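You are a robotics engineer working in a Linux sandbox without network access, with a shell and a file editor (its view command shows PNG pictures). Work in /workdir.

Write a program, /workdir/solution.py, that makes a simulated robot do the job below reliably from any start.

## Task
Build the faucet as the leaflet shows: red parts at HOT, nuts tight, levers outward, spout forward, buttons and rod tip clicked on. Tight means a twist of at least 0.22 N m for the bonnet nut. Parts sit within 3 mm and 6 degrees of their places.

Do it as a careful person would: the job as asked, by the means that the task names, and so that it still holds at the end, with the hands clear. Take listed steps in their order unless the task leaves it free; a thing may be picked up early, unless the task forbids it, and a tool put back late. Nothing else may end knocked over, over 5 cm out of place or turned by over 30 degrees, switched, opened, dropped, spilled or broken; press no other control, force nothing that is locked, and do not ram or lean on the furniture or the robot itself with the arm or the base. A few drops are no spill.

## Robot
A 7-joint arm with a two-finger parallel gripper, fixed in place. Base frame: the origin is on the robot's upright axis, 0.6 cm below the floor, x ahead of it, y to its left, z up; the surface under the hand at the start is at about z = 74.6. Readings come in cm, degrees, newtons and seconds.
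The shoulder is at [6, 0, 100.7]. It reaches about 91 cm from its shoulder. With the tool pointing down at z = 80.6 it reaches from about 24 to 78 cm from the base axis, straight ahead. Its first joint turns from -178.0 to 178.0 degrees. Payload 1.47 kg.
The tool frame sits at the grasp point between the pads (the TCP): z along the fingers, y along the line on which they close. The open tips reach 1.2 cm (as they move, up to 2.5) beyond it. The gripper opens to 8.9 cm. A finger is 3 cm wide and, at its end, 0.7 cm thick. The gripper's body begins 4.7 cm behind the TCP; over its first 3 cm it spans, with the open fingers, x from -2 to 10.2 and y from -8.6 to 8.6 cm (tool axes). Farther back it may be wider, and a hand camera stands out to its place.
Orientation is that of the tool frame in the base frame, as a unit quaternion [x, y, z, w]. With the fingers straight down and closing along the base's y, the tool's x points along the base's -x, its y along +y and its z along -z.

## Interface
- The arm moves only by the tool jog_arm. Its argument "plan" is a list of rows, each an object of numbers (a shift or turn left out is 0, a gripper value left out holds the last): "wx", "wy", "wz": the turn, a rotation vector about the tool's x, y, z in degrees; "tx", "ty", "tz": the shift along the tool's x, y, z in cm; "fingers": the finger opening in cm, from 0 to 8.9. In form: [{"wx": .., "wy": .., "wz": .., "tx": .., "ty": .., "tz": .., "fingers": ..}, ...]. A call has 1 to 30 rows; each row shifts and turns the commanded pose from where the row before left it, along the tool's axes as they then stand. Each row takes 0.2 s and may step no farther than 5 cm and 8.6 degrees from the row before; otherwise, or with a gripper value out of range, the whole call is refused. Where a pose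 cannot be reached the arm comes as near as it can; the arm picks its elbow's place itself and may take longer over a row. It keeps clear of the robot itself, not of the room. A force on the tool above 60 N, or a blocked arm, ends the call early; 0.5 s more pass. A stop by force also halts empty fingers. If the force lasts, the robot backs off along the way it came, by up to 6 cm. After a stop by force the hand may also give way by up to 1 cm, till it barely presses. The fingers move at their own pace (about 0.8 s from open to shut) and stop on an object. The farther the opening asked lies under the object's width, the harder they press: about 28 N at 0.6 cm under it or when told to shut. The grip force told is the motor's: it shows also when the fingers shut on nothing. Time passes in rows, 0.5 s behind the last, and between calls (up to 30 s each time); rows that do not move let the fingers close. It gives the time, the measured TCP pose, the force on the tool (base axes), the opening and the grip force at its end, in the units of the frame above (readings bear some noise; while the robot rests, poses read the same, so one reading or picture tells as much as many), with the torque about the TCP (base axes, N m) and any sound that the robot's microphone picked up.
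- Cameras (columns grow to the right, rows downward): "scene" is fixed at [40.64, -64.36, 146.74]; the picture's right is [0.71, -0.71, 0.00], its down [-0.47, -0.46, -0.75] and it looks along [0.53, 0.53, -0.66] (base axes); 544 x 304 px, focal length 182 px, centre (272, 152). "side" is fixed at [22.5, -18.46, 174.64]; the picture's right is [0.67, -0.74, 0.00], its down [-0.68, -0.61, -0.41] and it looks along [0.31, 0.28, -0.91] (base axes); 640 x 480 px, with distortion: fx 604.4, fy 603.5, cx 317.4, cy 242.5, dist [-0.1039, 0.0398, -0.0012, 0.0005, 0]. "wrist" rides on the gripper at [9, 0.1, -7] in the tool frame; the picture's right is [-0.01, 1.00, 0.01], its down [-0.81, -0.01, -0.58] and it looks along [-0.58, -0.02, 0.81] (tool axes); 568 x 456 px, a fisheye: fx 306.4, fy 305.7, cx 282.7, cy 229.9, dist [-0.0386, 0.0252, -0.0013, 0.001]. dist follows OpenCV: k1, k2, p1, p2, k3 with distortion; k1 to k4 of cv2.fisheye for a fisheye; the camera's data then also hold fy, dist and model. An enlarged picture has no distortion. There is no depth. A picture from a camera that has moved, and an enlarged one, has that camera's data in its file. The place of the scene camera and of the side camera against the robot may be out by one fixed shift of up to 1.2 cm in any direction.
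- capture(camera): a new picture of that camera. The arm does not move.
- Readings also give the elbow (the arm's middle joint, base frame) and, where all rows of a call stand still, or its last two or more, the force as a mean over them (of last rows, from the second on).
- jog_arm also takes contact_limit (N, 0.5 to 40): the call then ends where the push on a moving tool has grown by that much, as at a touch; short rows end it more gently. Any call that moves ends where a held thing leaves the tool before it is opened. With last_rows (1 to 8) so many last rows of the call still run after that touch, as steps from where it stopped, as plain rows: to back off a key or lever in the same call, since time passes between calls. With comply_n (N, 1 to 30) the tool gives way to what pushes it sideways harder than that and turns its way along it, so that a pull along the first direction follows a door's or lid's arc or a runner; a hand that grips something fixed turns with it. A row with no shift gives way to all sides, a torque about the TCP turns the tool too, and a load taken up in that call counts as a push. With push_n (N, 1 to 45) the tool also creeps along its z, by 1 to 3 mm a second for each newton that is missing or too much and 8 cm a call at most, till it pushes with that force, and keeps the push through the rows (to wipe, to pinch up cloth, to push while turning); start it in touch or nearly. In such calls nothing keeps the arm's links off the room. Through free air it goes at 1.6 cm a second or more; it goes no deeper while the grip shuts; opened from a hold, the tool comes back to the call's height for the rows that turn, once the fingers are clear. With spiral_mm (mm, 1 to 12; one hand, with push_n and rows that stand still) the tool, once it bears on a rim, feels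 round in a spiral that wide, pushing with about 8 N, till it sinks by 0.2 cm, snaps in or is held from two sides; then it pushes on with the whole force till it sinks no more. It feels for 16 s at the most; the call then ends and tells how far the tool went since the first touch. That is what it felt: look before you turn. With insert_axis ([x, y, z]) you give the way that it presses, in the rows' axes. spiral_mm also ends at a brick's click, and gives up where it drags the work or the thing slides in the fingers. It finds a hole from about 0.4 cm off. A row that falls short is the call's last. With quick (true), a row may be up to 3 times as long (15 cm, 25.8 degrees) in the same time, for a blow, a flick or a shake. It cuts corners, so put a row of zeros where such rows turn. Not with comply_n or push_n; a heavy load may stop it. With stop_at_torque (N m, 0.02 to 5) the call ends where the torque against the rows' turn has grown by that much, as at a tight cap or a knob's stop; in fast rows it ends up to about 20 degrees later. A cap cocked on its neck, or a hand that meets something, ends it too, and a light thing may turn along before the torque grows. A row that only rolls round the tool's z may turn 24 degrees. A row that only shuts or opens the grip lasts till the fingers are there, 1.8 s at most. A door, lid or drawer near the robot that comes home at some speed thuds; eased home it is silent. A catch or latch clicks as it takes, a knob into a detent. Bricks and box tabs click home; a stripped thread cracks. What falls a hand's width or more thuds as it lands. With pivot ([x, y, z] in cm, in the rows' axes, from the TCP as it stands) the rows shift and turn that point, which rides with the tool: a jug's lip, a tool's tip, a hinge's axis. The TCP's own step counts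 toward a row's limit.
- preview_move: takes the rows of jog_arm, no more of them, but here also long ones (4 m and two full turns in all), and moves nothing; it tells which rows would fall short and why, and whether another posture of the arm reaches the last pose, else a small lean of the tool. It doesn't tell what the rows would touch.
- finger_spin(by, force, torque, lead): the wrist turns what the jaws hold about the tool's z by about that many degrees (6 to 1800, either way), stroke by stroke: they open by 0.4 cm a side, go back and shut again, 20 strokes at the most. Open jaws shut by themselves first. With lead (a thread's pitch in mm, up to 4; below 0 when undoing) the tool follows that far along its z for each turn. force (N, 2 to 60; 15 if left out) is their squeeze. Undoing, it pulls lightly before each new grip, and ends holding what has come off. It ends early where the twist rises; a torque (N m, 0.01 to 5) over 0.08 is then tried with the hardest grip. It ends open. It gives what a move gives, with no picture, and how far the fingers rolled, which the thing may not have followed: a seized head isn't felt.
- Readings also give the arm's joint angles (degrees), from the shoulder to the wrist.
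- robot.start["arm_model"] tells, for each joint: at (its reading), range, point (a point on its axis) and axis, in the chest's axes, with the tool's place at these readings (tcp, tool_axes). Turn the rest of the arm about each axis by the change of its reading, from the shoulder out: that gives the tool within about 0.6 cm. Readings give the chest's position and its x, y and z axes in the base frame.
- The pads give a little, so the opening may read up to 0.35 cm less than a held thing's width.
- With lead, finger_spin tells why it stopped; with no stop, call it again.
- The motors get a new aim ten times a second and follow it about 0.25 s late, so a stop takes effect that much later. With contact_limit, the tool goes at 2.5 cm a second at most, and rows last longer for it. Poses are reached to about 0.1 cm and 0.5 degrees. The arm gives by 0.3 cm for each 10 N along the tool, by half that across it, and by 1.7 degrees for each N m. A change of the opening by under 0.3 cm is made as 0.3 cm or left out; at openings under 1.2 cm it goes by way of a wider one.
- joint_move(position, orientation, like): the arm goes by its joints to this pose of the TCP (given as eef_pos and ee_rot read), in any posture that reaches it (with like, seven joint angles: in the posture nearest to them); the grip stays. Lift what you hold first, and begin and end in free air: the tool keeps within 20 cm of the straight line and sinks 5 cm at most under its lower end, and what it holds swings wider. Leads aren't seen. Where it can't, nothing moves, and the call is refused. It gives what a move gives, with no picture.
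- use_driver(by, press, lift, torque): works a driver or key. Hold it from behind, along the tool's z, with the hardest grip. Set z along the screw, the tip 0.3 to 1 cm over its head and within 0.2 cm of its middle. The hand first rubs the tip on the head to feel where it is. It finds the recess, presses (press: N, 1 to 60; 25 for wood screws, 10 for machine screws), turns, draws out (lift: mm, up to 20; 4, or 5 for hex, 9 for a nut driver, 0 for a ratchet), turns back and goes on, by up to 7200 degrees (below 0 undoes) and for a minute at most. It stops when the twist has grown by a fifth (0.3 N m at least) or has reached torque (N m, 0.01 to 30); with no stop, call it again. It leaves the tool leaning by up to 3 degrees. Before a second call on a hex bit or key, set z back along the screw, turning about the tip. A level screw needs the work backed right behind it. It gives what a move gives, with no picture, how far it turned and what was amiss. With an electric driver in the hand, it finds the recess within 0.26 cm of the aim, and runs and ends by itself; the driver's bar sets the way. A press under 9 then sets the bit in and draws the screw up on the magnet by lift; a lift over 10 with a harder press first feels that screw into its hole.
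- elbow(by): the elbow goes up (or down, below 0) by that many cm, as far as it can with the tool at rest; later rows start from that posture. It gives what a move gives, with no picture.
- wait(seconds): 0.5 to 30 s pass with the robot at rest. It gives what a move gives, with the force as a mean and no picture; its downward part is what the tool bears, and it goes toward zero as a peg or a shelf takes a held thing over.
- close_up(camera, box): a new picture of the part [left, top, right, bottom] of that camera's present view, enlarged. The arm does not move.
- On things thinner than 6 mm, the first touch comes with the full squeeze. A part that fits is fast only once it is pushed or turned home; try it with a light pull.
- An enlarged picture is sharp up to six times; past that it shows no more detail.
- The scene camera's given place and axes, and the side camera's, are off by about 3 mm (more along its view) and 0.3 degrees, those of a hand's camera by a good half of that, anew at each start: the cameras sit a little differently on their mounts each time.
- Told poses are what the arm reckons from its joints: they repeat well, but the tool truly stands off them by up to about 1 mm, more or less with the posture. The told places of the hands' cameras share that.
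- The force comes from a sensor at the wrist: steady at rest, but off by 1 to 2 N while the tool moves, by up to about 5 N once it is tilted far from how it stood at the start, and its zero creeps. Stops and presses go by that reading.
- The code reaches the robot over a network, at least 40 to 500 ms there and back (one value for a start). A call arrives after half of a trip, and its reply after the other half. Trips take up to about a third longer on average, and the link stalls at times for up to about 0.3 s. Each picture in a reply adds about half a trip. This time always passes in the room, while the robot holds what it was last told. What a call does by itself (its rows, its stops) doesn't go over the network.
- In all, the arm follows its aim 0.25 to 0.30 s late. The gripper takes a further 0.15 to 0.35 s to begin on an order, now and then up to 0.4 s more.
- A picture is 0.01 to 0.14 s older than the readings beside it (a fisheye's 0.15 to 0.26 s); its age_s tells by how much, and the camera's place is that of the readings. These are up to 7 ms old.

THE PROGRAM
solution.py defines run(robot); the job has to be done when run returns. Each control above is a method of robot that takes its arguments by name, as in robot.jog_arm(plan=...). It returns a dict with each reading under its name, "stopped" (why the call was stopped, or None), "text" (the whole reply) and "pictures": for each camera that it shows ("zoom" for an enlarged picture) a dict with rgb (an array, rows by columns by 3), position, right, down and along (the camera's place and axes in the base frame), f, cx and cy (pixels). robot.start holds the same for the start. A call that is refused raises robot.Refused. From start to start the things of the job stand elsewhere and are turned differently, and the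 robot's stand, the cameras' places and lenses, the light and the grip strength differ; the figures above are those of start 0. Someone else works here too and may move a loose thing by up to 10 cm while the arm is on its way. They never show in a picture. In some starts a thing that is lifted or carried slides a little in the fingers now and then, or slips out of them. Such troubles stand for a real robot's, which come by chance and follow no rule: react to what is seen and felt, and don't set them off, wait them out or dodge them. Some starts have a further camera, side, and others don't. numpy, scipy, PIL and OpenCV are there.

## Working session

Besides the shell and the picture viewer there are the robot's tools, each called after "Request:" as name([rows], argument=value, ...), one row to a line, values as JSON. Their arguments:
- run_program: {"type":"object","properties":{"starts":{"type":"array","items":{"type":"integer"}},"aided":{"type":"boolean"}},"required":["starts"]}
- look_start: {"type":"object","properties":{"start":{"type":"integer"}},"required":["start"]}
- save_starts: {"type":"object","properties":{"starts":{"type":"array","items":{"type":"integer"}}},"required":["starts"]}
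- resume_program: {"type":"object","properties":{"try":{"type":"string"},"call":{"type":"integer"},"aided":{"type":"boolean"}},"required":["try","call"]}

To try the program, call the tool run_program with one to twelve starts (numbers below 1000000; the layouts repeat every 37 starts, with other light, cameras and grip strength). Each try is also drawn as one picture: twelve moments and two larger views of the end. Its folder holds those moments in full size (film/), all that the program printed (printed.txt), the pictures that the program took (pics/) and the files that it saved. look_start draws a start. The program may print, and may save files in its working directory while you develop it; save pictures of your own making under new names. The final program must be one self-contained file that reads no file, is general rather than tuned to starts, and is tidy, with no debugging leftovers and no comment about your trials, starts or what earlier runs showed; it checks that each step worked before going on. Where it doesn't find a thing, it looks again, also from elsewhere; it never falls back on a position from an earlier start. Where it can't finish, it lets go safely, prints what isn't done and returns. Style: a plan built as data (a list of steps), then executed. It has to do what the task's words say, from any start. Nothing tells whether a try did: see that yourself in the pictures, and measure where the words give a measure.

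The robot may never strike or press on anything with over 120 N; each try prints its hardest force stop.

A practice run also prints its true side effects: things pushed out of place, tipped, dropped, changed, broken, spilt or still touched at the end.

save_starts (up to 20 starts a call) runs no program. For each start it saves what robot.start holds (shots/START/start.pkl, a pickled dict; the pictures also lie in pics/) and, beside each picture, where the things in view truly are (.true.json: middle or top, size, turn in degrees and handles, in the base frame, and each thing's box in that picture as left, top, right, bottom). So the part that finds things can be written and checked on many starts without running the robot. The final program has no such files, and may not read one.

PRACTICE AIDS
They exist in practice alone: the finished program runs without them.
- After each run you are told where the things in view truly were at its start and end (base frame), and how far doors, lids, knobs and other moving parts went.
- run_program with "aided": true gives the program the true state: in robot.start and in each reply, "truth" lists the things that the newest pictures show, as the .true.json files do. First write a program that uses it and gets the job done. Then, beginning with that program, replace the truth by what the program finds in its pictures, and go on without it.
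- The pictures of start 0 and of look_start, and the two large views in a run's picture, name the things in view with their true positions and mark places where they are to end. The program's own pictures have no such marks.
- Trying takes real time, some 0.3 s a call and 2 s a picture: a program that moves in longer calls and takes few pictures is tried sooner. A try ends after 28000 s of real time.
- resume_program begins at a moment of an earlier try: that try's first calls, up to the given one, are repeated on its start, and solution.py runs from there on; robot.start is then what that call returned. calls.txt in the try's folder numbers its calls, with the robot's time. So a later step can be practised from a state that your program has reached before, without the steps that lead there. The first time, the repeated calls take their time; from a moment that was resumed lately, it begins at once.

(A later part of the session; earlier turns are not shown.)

View /tmp/m.png

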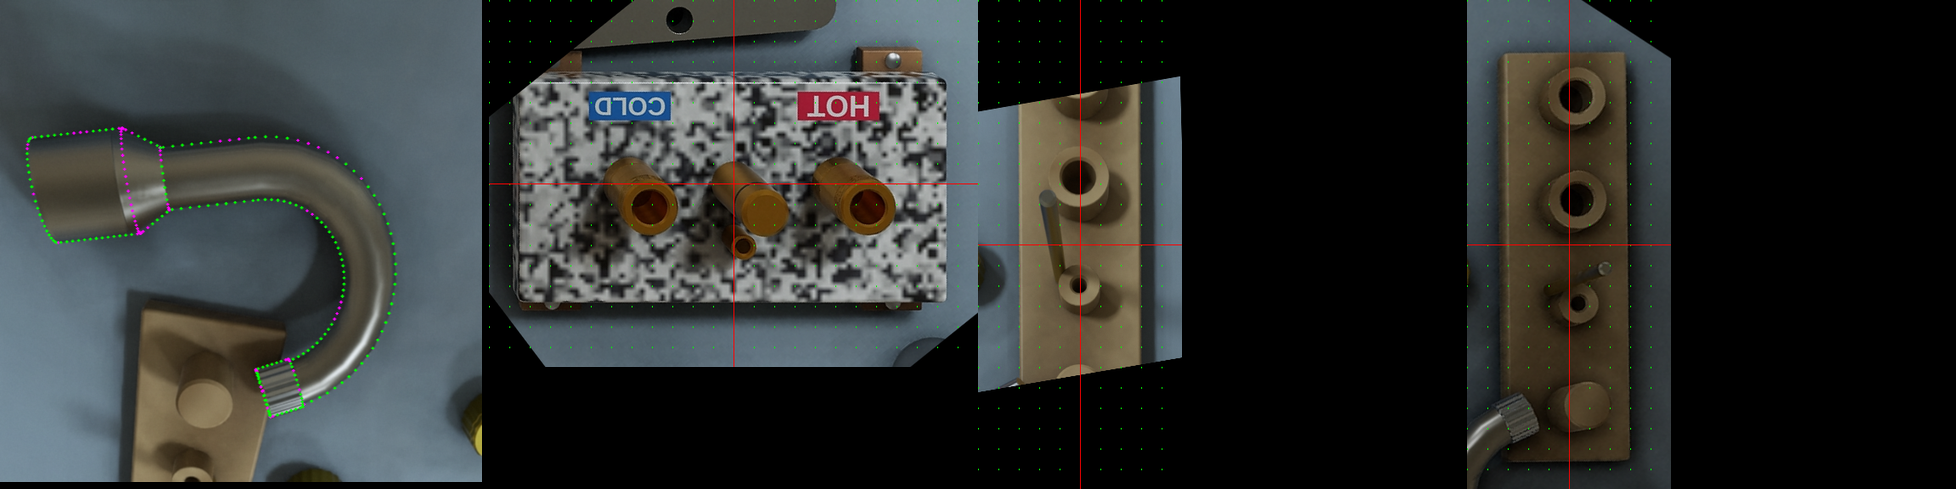

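```bash
cd /workdir && ls && wc -l dev/*.py && cat dev/a_geom.py dev/b_model.py
```

```text
build.sh
dev
dv.py
mont.py
pics
py
runs
shots
solution.py
start0
tr.py
  242 dev/a_geom.py
   77 dev/b_model.py
  189 dev/c_view.py
  154 dev/d_arm.py
   66 dev/x0.py
   69 dev/x1.py
  797 total
"""Builds the basin faucet of the leaflet with the wrist camera and the force sensor.

Lengths are in cm, angles in degrees, forces in N. A pose is a 4 x 4 matrix.
"""
from collections import namedtuple
from functools import cached_property

import cv2
import numpy as np
from scipy.spatial.transform import Rotation

X, Y, Z = np.eye(3)


# ---------------------------------------------------------------- poses

def unit(v):
    v = np.asarray(v, float)
    return v / np.maximum(np.linalg.norm(v, axis=-1, keepdims=True), 1e-12)


def length(v):
    return np.linalg.norm(v, axis=-1)


def pose(axes=np.eye(3), origin=(0, 0, 0)):
    out = np.eye(4)
    out[:3, :3], out[:3, 3] = axes, origin
    return out


def shift(v):
    return pose(origin=v)


def turn(rotation_vector):
    return pose(cv2.Rodrigues(np.radians(np.asarray(rotation_vector, float)))[0])


def turn_of(frame):
    return Rotation.from_matrix(frame[:3, :3]).as_rotvec(degrees=True)


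def inverse(frame):
    return pose(frame[:3, :3].T, -frame[:3, :3].T @ frame[:3, 3])


def moved(frame, points):
    return np.asarray(points, float) @ frame[:3, :3].T + frame[:3, 3]


def nudged(frame, change, pivot):
    """The frame shifted by change[:3] and turned by change[3:] about a point, in base axes."""
    return shift(pivot + change[:3]) @ turn(change[3:]) @ shift(-pivot) @ frame


def heading(v):
    return np.degrees(np.arctan2(v[1], v[0]))


def wrapped(angle):
    return (angle + 180) % 360 - 180


def angle_between(a, b):
    return np.degrees(np.arccos(np.clip(unit(a) @ unit(b), -1, 1)))


def swing(a, b):
    """The shortest turn that takes direction a to direction b."""
    return turn(unit(np.cross(a, b)) * angle_between(a, b))


def circle(count):
    angles = (np.arange(count) + 0.5) * 2 * np.pi / count
    return np.stack([np.cos(angles), np.sin(angles), 0 * angles], 1)


def spaced(a, b, gap):
    """Points about a gap apart on the way from a to b."""
    a, b = np.asarray(a, float), np.asarray(b, float)
    count = max(1, int(round(length(b - a) / gap)))
    return a + (np.arange(count)[:, None] + 0.5) / count * (b - a)


def lattice(*axes):
    return np.stack(np.meshgrid(*axes, indexing="ij"), -1).reshape(-1, len(axes)).astype(float)


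# ---------------------------------------------------------------- solids
# Each solid tells which points lie inside it, which edges a picture taken from an eye point
# may show (as points and tangents), and gives points on its skin.

class Lathe:
    """A solid of revolution about z, given by its closed (radius, z) profile."""

    CELL = 0.01

    def __init__(self, profile, smooth=()):
        self.profile = np.array(profile, float)
        self.rims = [p for i, p in enumerate(self.profile) if p[0] > 0 and i not in smooth]
        self.sides = list(zip(self.profile, np.roll(self.profile, -1, 0)))
        self.bottom = self.profile[:, 1].min() - 4 * self.CELL

    @cached_property
    def section(self):
        cells = np.round((self.profile - [0, self.bottom]) / self.CELL).astype(np.int32)
        mask = np.zeros(cells.max(0)[::-1] + 4, np.uint8)
        return cv2.erode(cv2.fillPoly(mask, [cells], 1), np.ones((5, 5), np.uint8)) > 0

    def contains(self, p):
        rows, columns = self.section.shape
        column = np.minimum(np.hypot(p[..., 0], p[..., 1]) / self.CELL + 0.5, columns - 1)
        row = np.clip((p[..., 2] - self.bottom) / self.CELL + 0.5, 0, rows - 1)
        return self.section[row.astype(int), column.astype(int)]

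    def edges(self, eye, gap):
        for radius, z in self.rims:
            ring = circle(max(8, int(2 * np.pi * radius / gap)))
            yield ring * radius + z * Z, ring[:, [1, 0, 2]] * [-1, 1, 0]
        for (r0, z0), (r1, z1) in self.sides:
            if z1 - z0 < 0.19:
                continue
            cosine = (r0 + (r1 - r0) / (z1 - z0) * (eye[2] - z0)) / max(length(eye[:2]), 1e-9)
            for side in (-1, 1) if abs(cosine) < 1 else ():
                angle = np.arctan2(eye[1], eye[0]) + side * np.arccos(cosine)
                out = np.array([np.cos(angle), np.sin(angle), 0])
                yield straight_edge(out * r0 + z0 * Z, out * r1 + z1 * Z, gap)

    def skin(self, gap):
        stations = [p for a, b in self.sides if a[0] + b[0] > 0 for p in (a, *spaced(a, b, gap))]
        return np.vstack([circle(max(4, int(2 * np.pi * r / gap))) * r + z * Z for r, z in stations])


class Slab:
    """A plate from z = 0 up, with rounded corners and with holes given as (x, y, radius)."""

    def __init__(self, size, corner=0.0, holes=()):
        self.core = np.array(size[:2]) / 2 - corner
        self.height, self.corner, self.holes = size[2], corner, holes

    def contains(self, p, margin=0.02):
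        beyond = np.abs(p[..., :2]) - self.core
        outside = length(np.maximum(beyond, 0)) + np.minimum(beyond.max(-1), 0)
        inside = (outside < self.corner - margin) & (p[..., 2] > margin) & (p[..., 2] < self.height - margin)
        for x, y, radius in self.holes:
            inside &= np.hypot(p[..., 0] - x, p[..., 1] - y) > radius + margin
        return inside

    def edges(self, eye, gap):
        (a, b), r = self.core, self.corner
        for z in (0, self.height):
            for s in (-1, 1):
                yield straight_edge([-a, s * (b + r), z], [a, s * (b + r), z], gap)
                yield straight_edge([s * (a + r), -b, z], [s * (a + r), b, z], gap)
            if r > 0:
                ring = circle(4 * max(1, int(1.6 * r / gap)))
                yield ring * r + np.sign(ring) * [a, b, 0] + z * Z, np.cross(Z, ring)
            for x, y, radius in self.holes:
                ring = circle(max(8, int(8 * radius / gap)))
                yield ring * radius + [x, y, z], np.cross(Z, ring)
        for signs in lattice((-1, 1), (-1, 1), [0]):
            centre = signs * [a, b, 0]
            for side in (-1, 1):
                out = side * unit(np.cross(Z, eye - centre))
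                if (out * signs >= 0).all():
                    yield straight_edge(centre + r * out, centre + r * out + self.height * Z, gap / 2)

    def skin(self, gap):
        a, b = self.core + self.corner
        spans = ((-a, a), (-b, b), (0, self.height))
        points = lattice(*[np.linspace(lo, hi, int((hi - lo) / gap) + 2) for lo, hi in spans])
        return points[self.contains(points, -0.01) & ~self.contains(points, 0.6 * gap)]


class Tube:
    """A round tube along a centre line."""

    def __init__(self, line, radius):
        self.line, self.radius = np.array(line, float), radius
        self.along = unit(np.gradient(self.line, axis=0))

    def contains(self, p):
        nearest = ((self.line ** 2).sum(1) - 2 * p @ self.line.T).min(-1) + (p ** 2).sum(-1)
        return nearest < (self.radius - 0.03) ** 2

    def edges(self, eye, gap):
        sight = eye - self.line
        sight -= self.along * (sight * self.along).sum(1, keepdims=True)
        cosine = np.minimum(self.radius / length(sight), 1)[:, None]
        for side in (-1, 1):
            out = unit(sight) * cosine + side * np.cross(self.along, unit(sight)) * np.sqrt(1 - cosine ** 2)
            yield self.line + self.radius * out, self.along

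    def skin(self, gap):
        across = np.cross(self.along, Y)
        return np.vstack([self.line + self.radius * (c * across + s * Y) for c, s, _ in circle(12)])


def straight_edge(a, b, gap):
    points = spaced(a, b, gap)
    return points, np.tile(unit(np.subtract(b, a)), (len(points), 1))


class Body:
    """A rigid shape made of solids, each alone or as (solid, pose)."""

    STEPS = 0.06 + 0.05 * np.arange(34) + 0.005 * np.arange(34) ** 2

    def __init__(self, *solids, gap=0.15):
        self.solids = [s if isinstance(s, tuple) else (s, np.eye(4)) for s in solids]
        self.gap = gap

    @cached_property
    def skin(self):
        points = np.vstack([moved(frame, solid.skin(max(0.3, self.gap))) for solid, frame in self.solids])
        return points[np.unique(np.round(points / self.gap), axis=0, return_index=True)[1]]

    @cached_property
    def middle(self):
        return (self.skin.min(0) + self.skin.max(0)) / 2

    @cached_property
    def radius(self):
        return length(self.skin - self.middle).max()

    def hides(self, points, eye):
        """Which of the points the body hides from the eye."""
        probes = points[:, None] + unit(eye - points)[:, None] * self.STEPS[:, None]
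        return np.any([solid.contains(moved(inverse(frame), probes)).any(1) for solid, frame in self.solids], 0)

    def all_edges(self, eye, gap):
        pieces = [(moved(frame, p), t @ frame[:3, :3].T) for solid, frame in self.solids
                  for p, t in solid.edges(moved(inverse(frame), eye), gap)]
        return np.vstack([p for p, _ in pieces]), np.vstack([t for _, t in pieces])

    def edges(self, eye, gap):
        points, tangents = self.all_edges(eye, gap)
        seen = ~self.hides(points, eye)
        return points[seen], tangents[seen]


# ---------------------------------------------------------------- the hand

WIDEST = 8.9
SEEN_BOXES = 9


def fingertip(opening):
    """How far the fingertips reach beyond the TCP; they swing on links 5.5 cm long."""
    return np.sqrt(5.5 ** 2 - (opening / 2 - 0.9) ** 2) - 3.0


def hand_boxes(opening):
    """Boxes (low and high corner, tool frame) that hold the hand; the camera sees the first ones."""
    y, z = opening / 2, fingertip(opening)
    finger = [[[-1.45, y, z - 3.7], [1.45, y + 0.2, z - 0.2]],
              [[-1.5, y + 0.2, z - 3.9], [1.5, y + 0.7, z - 0.1]],
              [[-0.8, y + 0.7, z - 4.2], [0.8, y + 1.35, z - 0.8]],
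              [[-1.5, y + 0.1, z - 5.2], [1.5, y + 2.0, z - 3.9]]]
    link = [[-1.5, 0, z - 8.5], [1.5, y + 4.3, z - 5.2]]
    housing = [[-2.3, -5.0, -8.0], [2.3, 5.0, -4.7]]
    rest = [[[-3.9, -5.3, -16.0], [3.9, 5.3, -8.0]],
            [[-6.0, -2.0, -12.5], [-3.5, 2.0, -7.6]],
            [[3.0, -1.8, -13.0], [11.8, 1.8, -6.0]],
            [[-5.5, -5.5, -30.0], [5.5, 5.5, -16.0]]]

    def mirrored(box):
        return np.sort(np.multiply(box, [1, -1, 1]), 0)

    return np.array([*finger, *map(mirrored, finger), housing, link, mirrored(link), *rest])


def finger_body(opening):
    """The two finger plates with their pads, in the tool frame."""
    solids = []
    for side in (0, 180):
        face = turn(side * Z) @ shift([0, opening / 2, fingertip(opening)]) @ turn(-90 * X)
        solids += [(Slab((3.2, 3.9, 0.5), 0.31), face @ shift([0, 2.045, 0.19])),
                   (Slab((3.0, 3.6, 0.19), 0.32), face @ shift([0, 1.985, 0]))]
    return Body(*solids, gap=0.1)


# ---------------------------------------------------------------- the shapes of the job
# A part's frame has its origin under its axis, with z up as it is fitted. The faucet's frame has
# its origin on the deck under the spout post, with x to the back.

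SPAN, GUIDE, DECK = 5.1, 2.6, 3.0

VALVE_POST = Lathe([(0, 0), (1.3, 0), (1.3, 4.1), (1.2, 4.2), (0.88, 4.2), (0.78, 4.1), (0.78, 1.2), (0, 1.2)], [6])
SPOUT_POST = Lathe([(0, 0), (1.1, 0), (1.1, 3.78), (1.1, 3.96), (1.1, 5.0), (0.9, 5.2), (0, 5.2)])
ROD_GUIDE = Lathe([(0, 0), (0.59, 0), (0.59, 1.68), (0.42, 1.68), (0.32, 1.58), (0.32, 0.2), (0, 0.2)], [5])
POSTS = Body((VALVE_POST, shift(SPAN * Y)), (VALVE_POST, shift(-SPAN * Y)), SPOUT_POST, (ROD_GUIDE, shift(GUIDE * X)))
STONE = Body((Slab((11.6, 20.0, 2.0)), shift(-2.0 * Z)), gap=0.5)

PLATE = Body((Slab((5.8, 15.6, 1.8), 1.26, [(-0.71, SPAN, 1.34), (-0.71, -SPAN, 1.34), (-0.71, 0, 1.135),
                                            (GUIDE - 0.71, 0, 0.63)]), shift(0.71 * X)), gap=0.25)
SEAT = Body(Lathe([(0, 0), (0.65, 0), (0.75, 0.1), (0.75, 1.3), (0.65, 1.4), (0, 1.4)]), gap=0.1)
CARTRIDGE = Body(Lathe([(0, 0), (0.63, 0), (0.75, 0.12), (0.75, 1.6), (1.15, 1.6), (1.15, 1.94), (1.09, 2.0),
                        (0.72, 2.0), (0.72, 2.94), (0.66, 3.0), (0.39, 3.0), (0.39, 4.7), (0.3, 4.8), (0, 4.8)]),
                 gap=0.12)
NUT = Body(Lathe([(1.42, 0), (1.68, 0), (1.68, 1.5), (1.59, 1.6), (0.82, 1.6), (0.77, 1.55), (0.77, 1.3),
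                  (1.34, 1.3), (1.34, 0.1)], [2, 7]))
ROD = Body(Lathe([(0, 0), (0.22, 0), (0.3, 0.08), (0.3, 7.12), (0.22, 7.2), (0, 7.2)]), gap=0.1)
ROD_TIP = Body(Lathe([(0.42, 0), (0.8, 0), (0.8, 1.02), (0.8, 1.5), (0.5, 1.8), (0, 1.8), (0, 1.0), (0.32, 1.0),
                      (0.32, 0.1)], [7]), gap=0.1)
RING = Body(Lathe([(1.23, 0), (1.66, 0), (1.66, 0.9), (1.23, 0.9), (1.13, 0.8), (1.13, 0.1)]))
BUTTON = Body(Lathe([(0, 0), (0.5, 0), (0.6, 0.1), (0.6, 0.7), (0.95, 0.7), (0.95, 1.4), (0.75, 1.6), (0, 1.6)]),
              gap=0.1)
HUB = Lathe([(1.8, 0), (2.15, 0), (2.15, 3.65), (1.85, 4.7), (1.3, 5.63), (1.2, 5.63), (1.2, 6.2), (1.1, 6.3),
             (0.72, 6.3), (0.62, 6.2), (0.62, 5.6), (0, 5.6), (0, 3.6), (1.8, 3.6)], [3, 10, 13])
HANDLE = Body(HUB, (Slab((6.2, 1.2, 0.76), 0.25), shift(4.83 * Z) @ turn(-6 * Y) @ shift([4.1, 0, -0.38])), gap=0.2)
BEND = np.radians(np.arange(0, 181, 4))
SPOUT_LINE = np.vstack([spaced([0, 0, 4.4], [0, 0, 7.4], 0.28),
                        np.column_stack([4 * np.cos(BEND) - 4, 0 * BEND, 7.5 + 4 * np.sin(BEND)])])
SPOUT = Body(Lathe([(1.23, 0), (1.6, 0), (1.6, 3.1), (0.9, 4.4), (0, 4.4), (0, 2.6), (1.13, 2.6), (1.13, 0.1)], [6]),
             Tube(SPOUT_LINE, 0.9), (Lathe([(0, 5.8), (1.15, 5.8), (1.15, 7.3), (0, 7.3)]), shift(-8 * X)), gap=0.2)
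```

```bash
cd /workdir && cat dev/c_view.py dev/d_arm.py
```

```text
# ---------------------------------------------------------------- pictures

class View:
    """An enlarged picture of the wrist camera, with the hand's pose when it was taken."""

    SECTORS = 12

    def __init__(self, picture, mount_error, tool, opening):
        self.rgb = np.asarray(picture["rgb"], np.float32)
        self.told = camera_pose(picture)
        self.frame = self.told @ mount_error
        self.f, self.centre = picture["f"], np.array([picture["cx"] - 0.5, picture["cy"] - 0.5])
        self.size = np.array(self.rgb.shape[1::-1])
        self.tool, self.opening = tool, opening
        self._responses = {}

    @property
    def eye(self):
        return self.frame[:3, 3]

    def pixels(self, points, to_camera=None):
        p = moved(inverse(self.frame) if to_camera is None else to_camera, points)
        return self.centre + self.f * p[..., :2] / np.maximum(p[..., 2:], 1e-3)

    def on_level(self, pixels, z):
        """Where the rays through these pixels meet a level plane."""
        flat = (np.asarray(pixels, float) - self.centre) / self.f
        rays = flat @ self.frame[:3, :2].T + self.frame[:3, 2]
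        return self.eye + rays * (z - self.eye[2]) / np.minimum(rays[..., 2:], -1e-3)

    def scale(self, point):
        """Pixels to the cm at a point."""
        return self.f / max((point - self.eye) @ self.frame[:3, 2], 1e-3)

    def shows(self, points, border=3):
        """Which points are in the picture and not behind the hand."""
        uv = self.pixels(points)
        to_tool = inverse(self.tool)
        eye = moved(to_tool, self.eye)
        rays = moved(to_tool, points) - eye + 1e-9
        boxes = hand_boxes(self.opening)[:SEEN_BOXES] + [[0.03], [-0.03]]
        crossings = (boxes[None] - eye) / rays[:, None, None]
        enters, leaves = crossings.min(2).max(2), crossings.max(2).min(2)
        hidden = ((enters < np.minimum(leaves, 1)) & (enters > 0)).any(1)
        return (uv > border).all(1) & (uv < self.size - 1 - border).all(1) & ~hidden

    def outline(self, body, frame, screens=(), gap=None):
        """The body's visible edge points (in its own frame), their pixels and their normals."""
        points, tangents = body.edges(moved(inverse(frame), self.eye), gap or body.gap)
        world = moved(frame, points)
        seen = self.shows(world)
        for other, place in screens:
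            back = inverse(place)
            seen &= ~other.hides(moved(back, world), moved(back, self.eye))
        uv = self.pixels(world[seen])
        along = unit(self.pixels(moved(frame, points[seen] + 0.01 * tangents[seen])) - uv)
        return points[seen], uv, along[:, ::-1] * [-1, 1]

    @cached_property
    def smooth(self):
        return cv2.GaussianBlur(self.rgb, (0, 0), 1.1)

    @cached_property
    def gradients(self):
        """Colour gradients along the columns and the rows, in units of a just visible edge."""
        tone = np.sqrt(self.smooth + 12)
        both = np.dstack([cv2.Sobel(tone, cv2.CV_32F, 1, 0), cv2.Sobel(tone, cv2.CV_32F, 0, 1)]) / 8
        return both / (0.035 + 2.6 * min(np.percentile(length(both[::3, ::3]), 25), 0.06))

    @cached_property
    def ridges(self):
        """The strength (0 to 1) of the thinned edges, and the direction across them."""
        gx, gy = self.gradients[..., :3], self.gradients[..., 3:]
        xx, yy, xy = (gx * gx).sum(2), (gy * gy).sum(2), (gx * gy).sum(2)
        angle = 0.5 * np.arctan2(2 * xy, xx - yy)
        size = np.sqrt(np.hypot(xx - yy, 2 * xy))
        rows, columns = np.indices(size.shape, np.float32)

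        def beside(step):
            return cv2.remap(size, columns + step * np.cos(angle), rows + step * np.sin(angle),
                             cv2.INTER_LINEAR, borderMode=cv2.BORDER_REPLICATE)

        crest = (size >= beside(1)) & (size >= beside(-1))
        sharp = size - 0.8 * np.minimum(beside(4), beside(-4))
        return np.clip((sharp - 0.6) / 1.6, 0, 1) * crest, angle

    def responses(self, slack):
        """For each direction, a map of how well an edge point fits, less the chance of clutter."""
        if slack not in self._responses:
            strength, angle = self.ridges
            disc = cv2.getStructuringElement(cv2.MORPH_ELLIPSE, (2 * slack + 1,) * 2)
            maps = []
            for sector in range(self.SECTORS):
                agree = np.clip(4 * np.cos(2 * angle - np.float32(2 * np.pi * sector / self.SECTORS)) - 2.8, 0, 1)
                near = cv2.GaussianBlur(cv2.dilate(strength * agree, disc), (0, 0), 0.5 * slack)
                maps.append(near - 0.7 * cv2.blur(near, (12 * slack + 25,) * 2))
            self._responses[slack] = (np.array(maps) * 120).astype(np.int8)
        return self._responses[slack]

    def edge_offsets(self, uv, normals, reach):
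        """How far along each normal the likeliest edge lies, and how clear it is (0 to 1)."""
        steps = np.arange(-np.ceil(reach) - 4, np.ceil(reach) + 5)
        along = normals[:, ::-1] * [-1, 1]
        across = lengthwise = 0
        for aside in (-2, 0, 2):
            at = ((uv + aside * along)[:, None] + steps[:, None] * normals[:, None]).astype(np.float32)
            g = cv2.remap(self.gradients, at[..., 0], at[..., 1], cv2.INTER_LINEAR).reshape(len(uv), -1, 2, 3)
            across = across + np.einsum("nsdc,nd->nsc", g, normals) / 3
            lengthwise = lengthwise + np.einsum("nsdc,nd->nsc", g, along) / 3
        size = length(across)
        before, here, after = size[:, 3:-5], size[:, 4:-4], size[:, 5:-3]
        sharp = here - 0.8 * np.minimum(size[:, :-8], size[:, 8:]) - 2 * length(lengthwise)[:, 4:-4]
        clear = np.clip((sharp - 0.2) / 1.4, 0, 1) * ((here >= before) & (here > after))
        offsets = steps[4:-4] + np.clip(0.5 * (after - before) / np.maximum(2 * here - before - after, 1e-6), -1, 1)
        best = np.argmax(clear * np.exp(-1.5 * (offsets / reach) ** 2), 1)
        return offsets[np.arange(len(uv)), best], clear[np.arange(len(uv)), best]


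def camera_pose(picture):
    axes = np.column_stack([picture["right"], picture["down"], picture["along"]])
    return pose(Rotation.from_matrix(axes).as_matrix(), picture["position"])


def adjust(sights, spread, reach):
    """Fits parameters so that the edges of bodies fall on those in pictures.

    sights(x) lists (view, body, pose, screens) for the parameters x, and spread tells how far
    each parameter is likely to be from zero. Gives x and the share of the edges that then fit.
    """
    spread = np.asarray(spread, float)
    free = np.flatnonzero(spread)
    x, share = np.zeros(len(spread)), 0.0
    for stage in (1, 1, 0.6, 0.6, 0.35, 0.35, 0.2, 0.1, 0, 0):
        varied = [sights(x + 1e-3 * np.eye(len(x))[i]) for i in free]
        normal, pull = np.diag(spread[free] ** -2.0), -x[free] / spread[free] ** 2
        hits = []
        for k, (view, body, frame, screens) in enumerate(sights(x)):
            points, uv, normals = view.outline(body, frame, screens)
            if len(uv) < 8:
                continue
            scale = view.scale(moved(frame, points.mean(0)))
            finest = max(2.0, 0.04 * scale)
            window = max(finest, stage * reach * scale)
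            offsets, clear = view.edge_offsets(uv, normals, window)
            slopes = np.column_stack([((view.pixels(moved(v[k][2], points)) - uv) * normals).sum(1) / 1e-3
                                      for v in varied])
            weights = clear * np.maximum(1 - (offsets / (1.2 * window)) ** 2, 0) ** 2
            normal += slopes.T * weights @ slopes / window ** 2
            pull += slopes.T @ (weights * offsets) / window ** 2
            hits.append(clear * np.maximum(1 - (offsets / finest) ** 2, 0))
        if not hits:
            return x, 0.0
        x[free] += np.linalg.solve(normal, pull)
        share = float(np.concatenate(hits).mean())
    return x, share


def refine(views, body, frame, spread, reach=0.25, screens=()):
    """The pose near the given one at which the body fits the views best, and how well it fits."""
    pivot = moved(frame, body.middle)
    change, share = adjust(lambda x: [(v, body, nudged(frame, x, pivot), screens) for v in views], spread, reach)
    return nudged(frame, change, pivot), share


def scan(views, body, frame, shifts, slack, screens=()):
    """How well the body's edges fit the views for each of many small shifts of its pose."""
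    middle = moved(frame, body.middle)
    total, count = np.zeros(len(shifts)), 12
    for view in views:
        _, uv, normals = view.outline(body, frame, screens, max(body.gap, 1.5 * slack))
        if len(uv) < 8:
            continue
        wanted = slack * view.scale(middle)
        maps = view.responses(min((1, 2, 3, 5, 8, 12), key=lambda s: abs(np.log(s / wanted))))
        sectors = np.round(np.arctan2(normals[:, 1], normals[:, 0]) / np.pi * view.SECTORS).astype(int) % view.SECTORS
        slides = np.round(view.pixels(middle + shifts) - view.pixels(middle)).astype(np.int32)
        cells = np.round(uv).astype(np.int32)
        columns = np.clip(slides[:, :1] + cells[:, 0], 0, view.size[0] - 1)
        rows = np.clip(slides[:, 1:] + cells[:, 1], 0, view.size[1] - 1)
        total += maps[sectors, rows, columns].sum(1) / 120
        count += len(uv)
    return total / count


def square(half, step):
    ticks = np.arange(-round(half / step), round(half / step) + 1) * step
    return lattice(ticks, ticks, [0])


# ---------------------------------------------------------------- the arm

class Setback(Exception):
    """Something did not go as planned; the step may be tried again."""


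def pointing_down(position, yaw, lean=0.0):
    """A tool pose with x (the camera's side) at this heading and the fingers leaning that way."""
    return shift(position) @ turn(yaw * Z) @ turn(-lean * Y) @ turn(180 * X)


def line_of_poses(start, end, step=3.0, swivel=7.0):
    change = turn_of(inverse(start) @ end)
    way = end[:3, 3] - start[:3, 3]
    count = int(np.ceil(max(length(way) / step, length(change) / swivel, 1e-6)))
    return [shift(way * k / count) @ start @ turn(change * k / count) for k in range(1, count + 1)]


class Linkage:
    """The arm's kinematics, with the elbow kept on top."""

    FREE = [0, 1, 3, 4, 5, 6]

    def __init__(self, start):
        model = start["arm_model"]
        chest = pose(np.transpose(start["chest axes"]), start["chest position"])
        self.at, self.limits = np.array(model["at"]), np.array(model["range"]) + [8, -8]
        self.limits[5, 0], self.limits[6] = 6, self.limits[6] + [10, -10]
        self.points = moved(chest, model["point"])
        self.axes = unit(np.array(model["axis"]) @ chest[:3, :3].T)
        self.tool = chest @ pose(Rotation.from_matrix(np.transpose(model["tool_axes"])).as_matrix(), model["tcp"])
        self.shoulder = self.points[0]

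    def bearing(self, point):
        return heading(point - self.shoulder)

    def range_of(self, point):
        return length((point - self.shoulder)[..., :2])

    def forward(self, angles):
        """The tool's pose and how it changes with each joint (cm and degrees a degree)."""
        chain, points, axes = np.eye(4), [], []
        for point, axis, change in zip(self.points, self.axes, angles - self.at):
            points.append(moved(chain, point))
            axes.append(chain[:3, :3] @ axis)
            joint = turn(axis * change)
            joint[:3, 3] = point - joint[:3, :3] @ point
            chain = chain @ joint
        tool = chain @ self.tool
        return tool, np.hstack([np.radians(np.cross(axes, tool[:3, 3] - points)), axes]).T

    def solve(self, tool):
        """Joint angles for a tool pose, or None if it is not in easy reach."""
        wrist = moved(tool, [0, 0, -24.7])
        if length(wrist - self.shoulder) > 72:
            return None
        bearing = self.bearing(wrist)
        angles = np.array([bearing, 15, 0, 105, 0, 60, 0], float)
        upright = swing(tool[:3, 2], -Z) @ tool
        angles[6] = wrapped(bearing - heading(upright[:3, 0]))
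        for _ in range(25):
            here, slopes = self.forward(angles)
            error = np.r_[tool[:3, 3] - here[:3, 3], turn_of(tool @ inverse(here))]
            if length(error) < 0.02:
                angles[6] = wrapped(angles[6])
                within = (angles > self.limits[:, 0]).all() and (angles < self.limits[:, 1]).all()
                return angles if within and angles[3] > 40 else None
            slopes = slopes[:, self.FREE]
            step = np.linalg.solve(slopes.T @ slopes + 1e-4 * np.eye(6), slopes.T @ error)
            angles[self.FREE] += step * min(1, 25 / np.abs(step).max())
        return None


class Arm:
    """The robot's controls, in terms of poses in the base frame."""

    def __init__(self, robot):
        self.robot, self.state = robot, robot.start
        self.linkage = Linkage(robot.start)
        self.lens = robot.start["pictures"]["wrist"]
        self.mounts = [inverse(self.tool) @ camera_pose(self.lens)]
        self.mount_error = np.eye(4)
        self.sounds = []

    @property
    def tool(self):
        return pose(Rotation.from_quat(self.state["ee_rot"]).as_matrix(), self.state["eef_pos"])

    @property
    def opening(self):
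        return self.state["grip_width"]

    @property
    def force(self):
        return np.array(self.state.get("mean force", self.state["force"]), float)

    @property
    def mount(self):
        """The camera's told pose in the tool frame, as a mean over the rounded readings."""
        mounts = np.array(self.mounts)
        return pose(Rotation.from_matrix(mounts[:, :3, :3]).mean().as_matrix(), mounts[:, :3, 3].mean(0))

    def call(self, control, **arguments):
        try:
            reply = getattr(self.robot, control)(**arguments)
        except self.robot.Refused as refusal:
            raise Setback(f"{control} was refused: {refusal}") from refusal
        if "eef_pos" in reply:
            self.state = reply
        return reply

    def follow(self, poses, opening=None, settle=0, **options):
        """Runs through the poses, a row each. Gives the reason for an early stop, or None."""
        rows, last = [], self.tool
        for goal in poses:
            for frame in line_of_poses(last, goal, 4.8, 8.3):
                step, last = inverse(last) @ frame, frame
                rows.append(dict(zip(("tx", "ty", "tz", "wx", "wy", "wz"), np.r_[step[:3, 3], turn_of(step)].tolist())))
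        rows += [{} for _ in range(settle)]
        if opening is not None:
            rows[0]["fingers"] = float(np.clip(opening, 0, WIDEST))
        for first in range(0, len(rows), 30):
            stopped = self.call("jog_arm", plan=rows[first:first + 30], **options)["stopped"]
            if stopped:
                return stopped
        return None

    def slide(self, goal, step=3.0, **options):
        return self.follow(line_of_poses(self.tool, goal, step), **options)

    def grip(self, opening):
        self.follow([], opening, settle=1)

    def fisheye(self, points):
        """The pixels of points in the wrist camera's own picture."""
        p = moved(inverse(self.tool @ self.mount @ self.mount_error), points)
        angle = np.arctan2(length(p[:, :2]), p[:, 2])
        bent = angle * np.polyval([*self.lens["dist"][::-1], 1], angle ** 2)
        return unit(p[:, :2]) * bent[:, None] * [self.lens["f"], self.lens["fy"]] + [self.lens["cx"], self.lens["cy"]]

    def look(self, points, margin):
        """An enlarged picture of the points, with a margin round them."""
        around = np.reshape(points, (-1, 1, 3)) + margin * unit(lattice(*[(-1, 0, 1)] * 3))
        uv = self.fisheye(around.reshape(-1, 3))
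        size = np.array(self.lens["rgb"].shape[1::-1])
        low = np.clip(uv.min(0), 0, size - 40)
        return self.enlarge([*low, *np.clip(uv.max(0), low + 40, size)])

    def enlarge(self, box):
        picture = self.call("close_up", camera="wrist", box=[float(edge) for edge in box])["pictures"]["zoom"]
        self.mounts.append(inverse(self.tool) @ camera_pose(picture))
        return View(picture, self.mount_error, camera_pose(picture) @ inverse(self.mount), self.opening)
```

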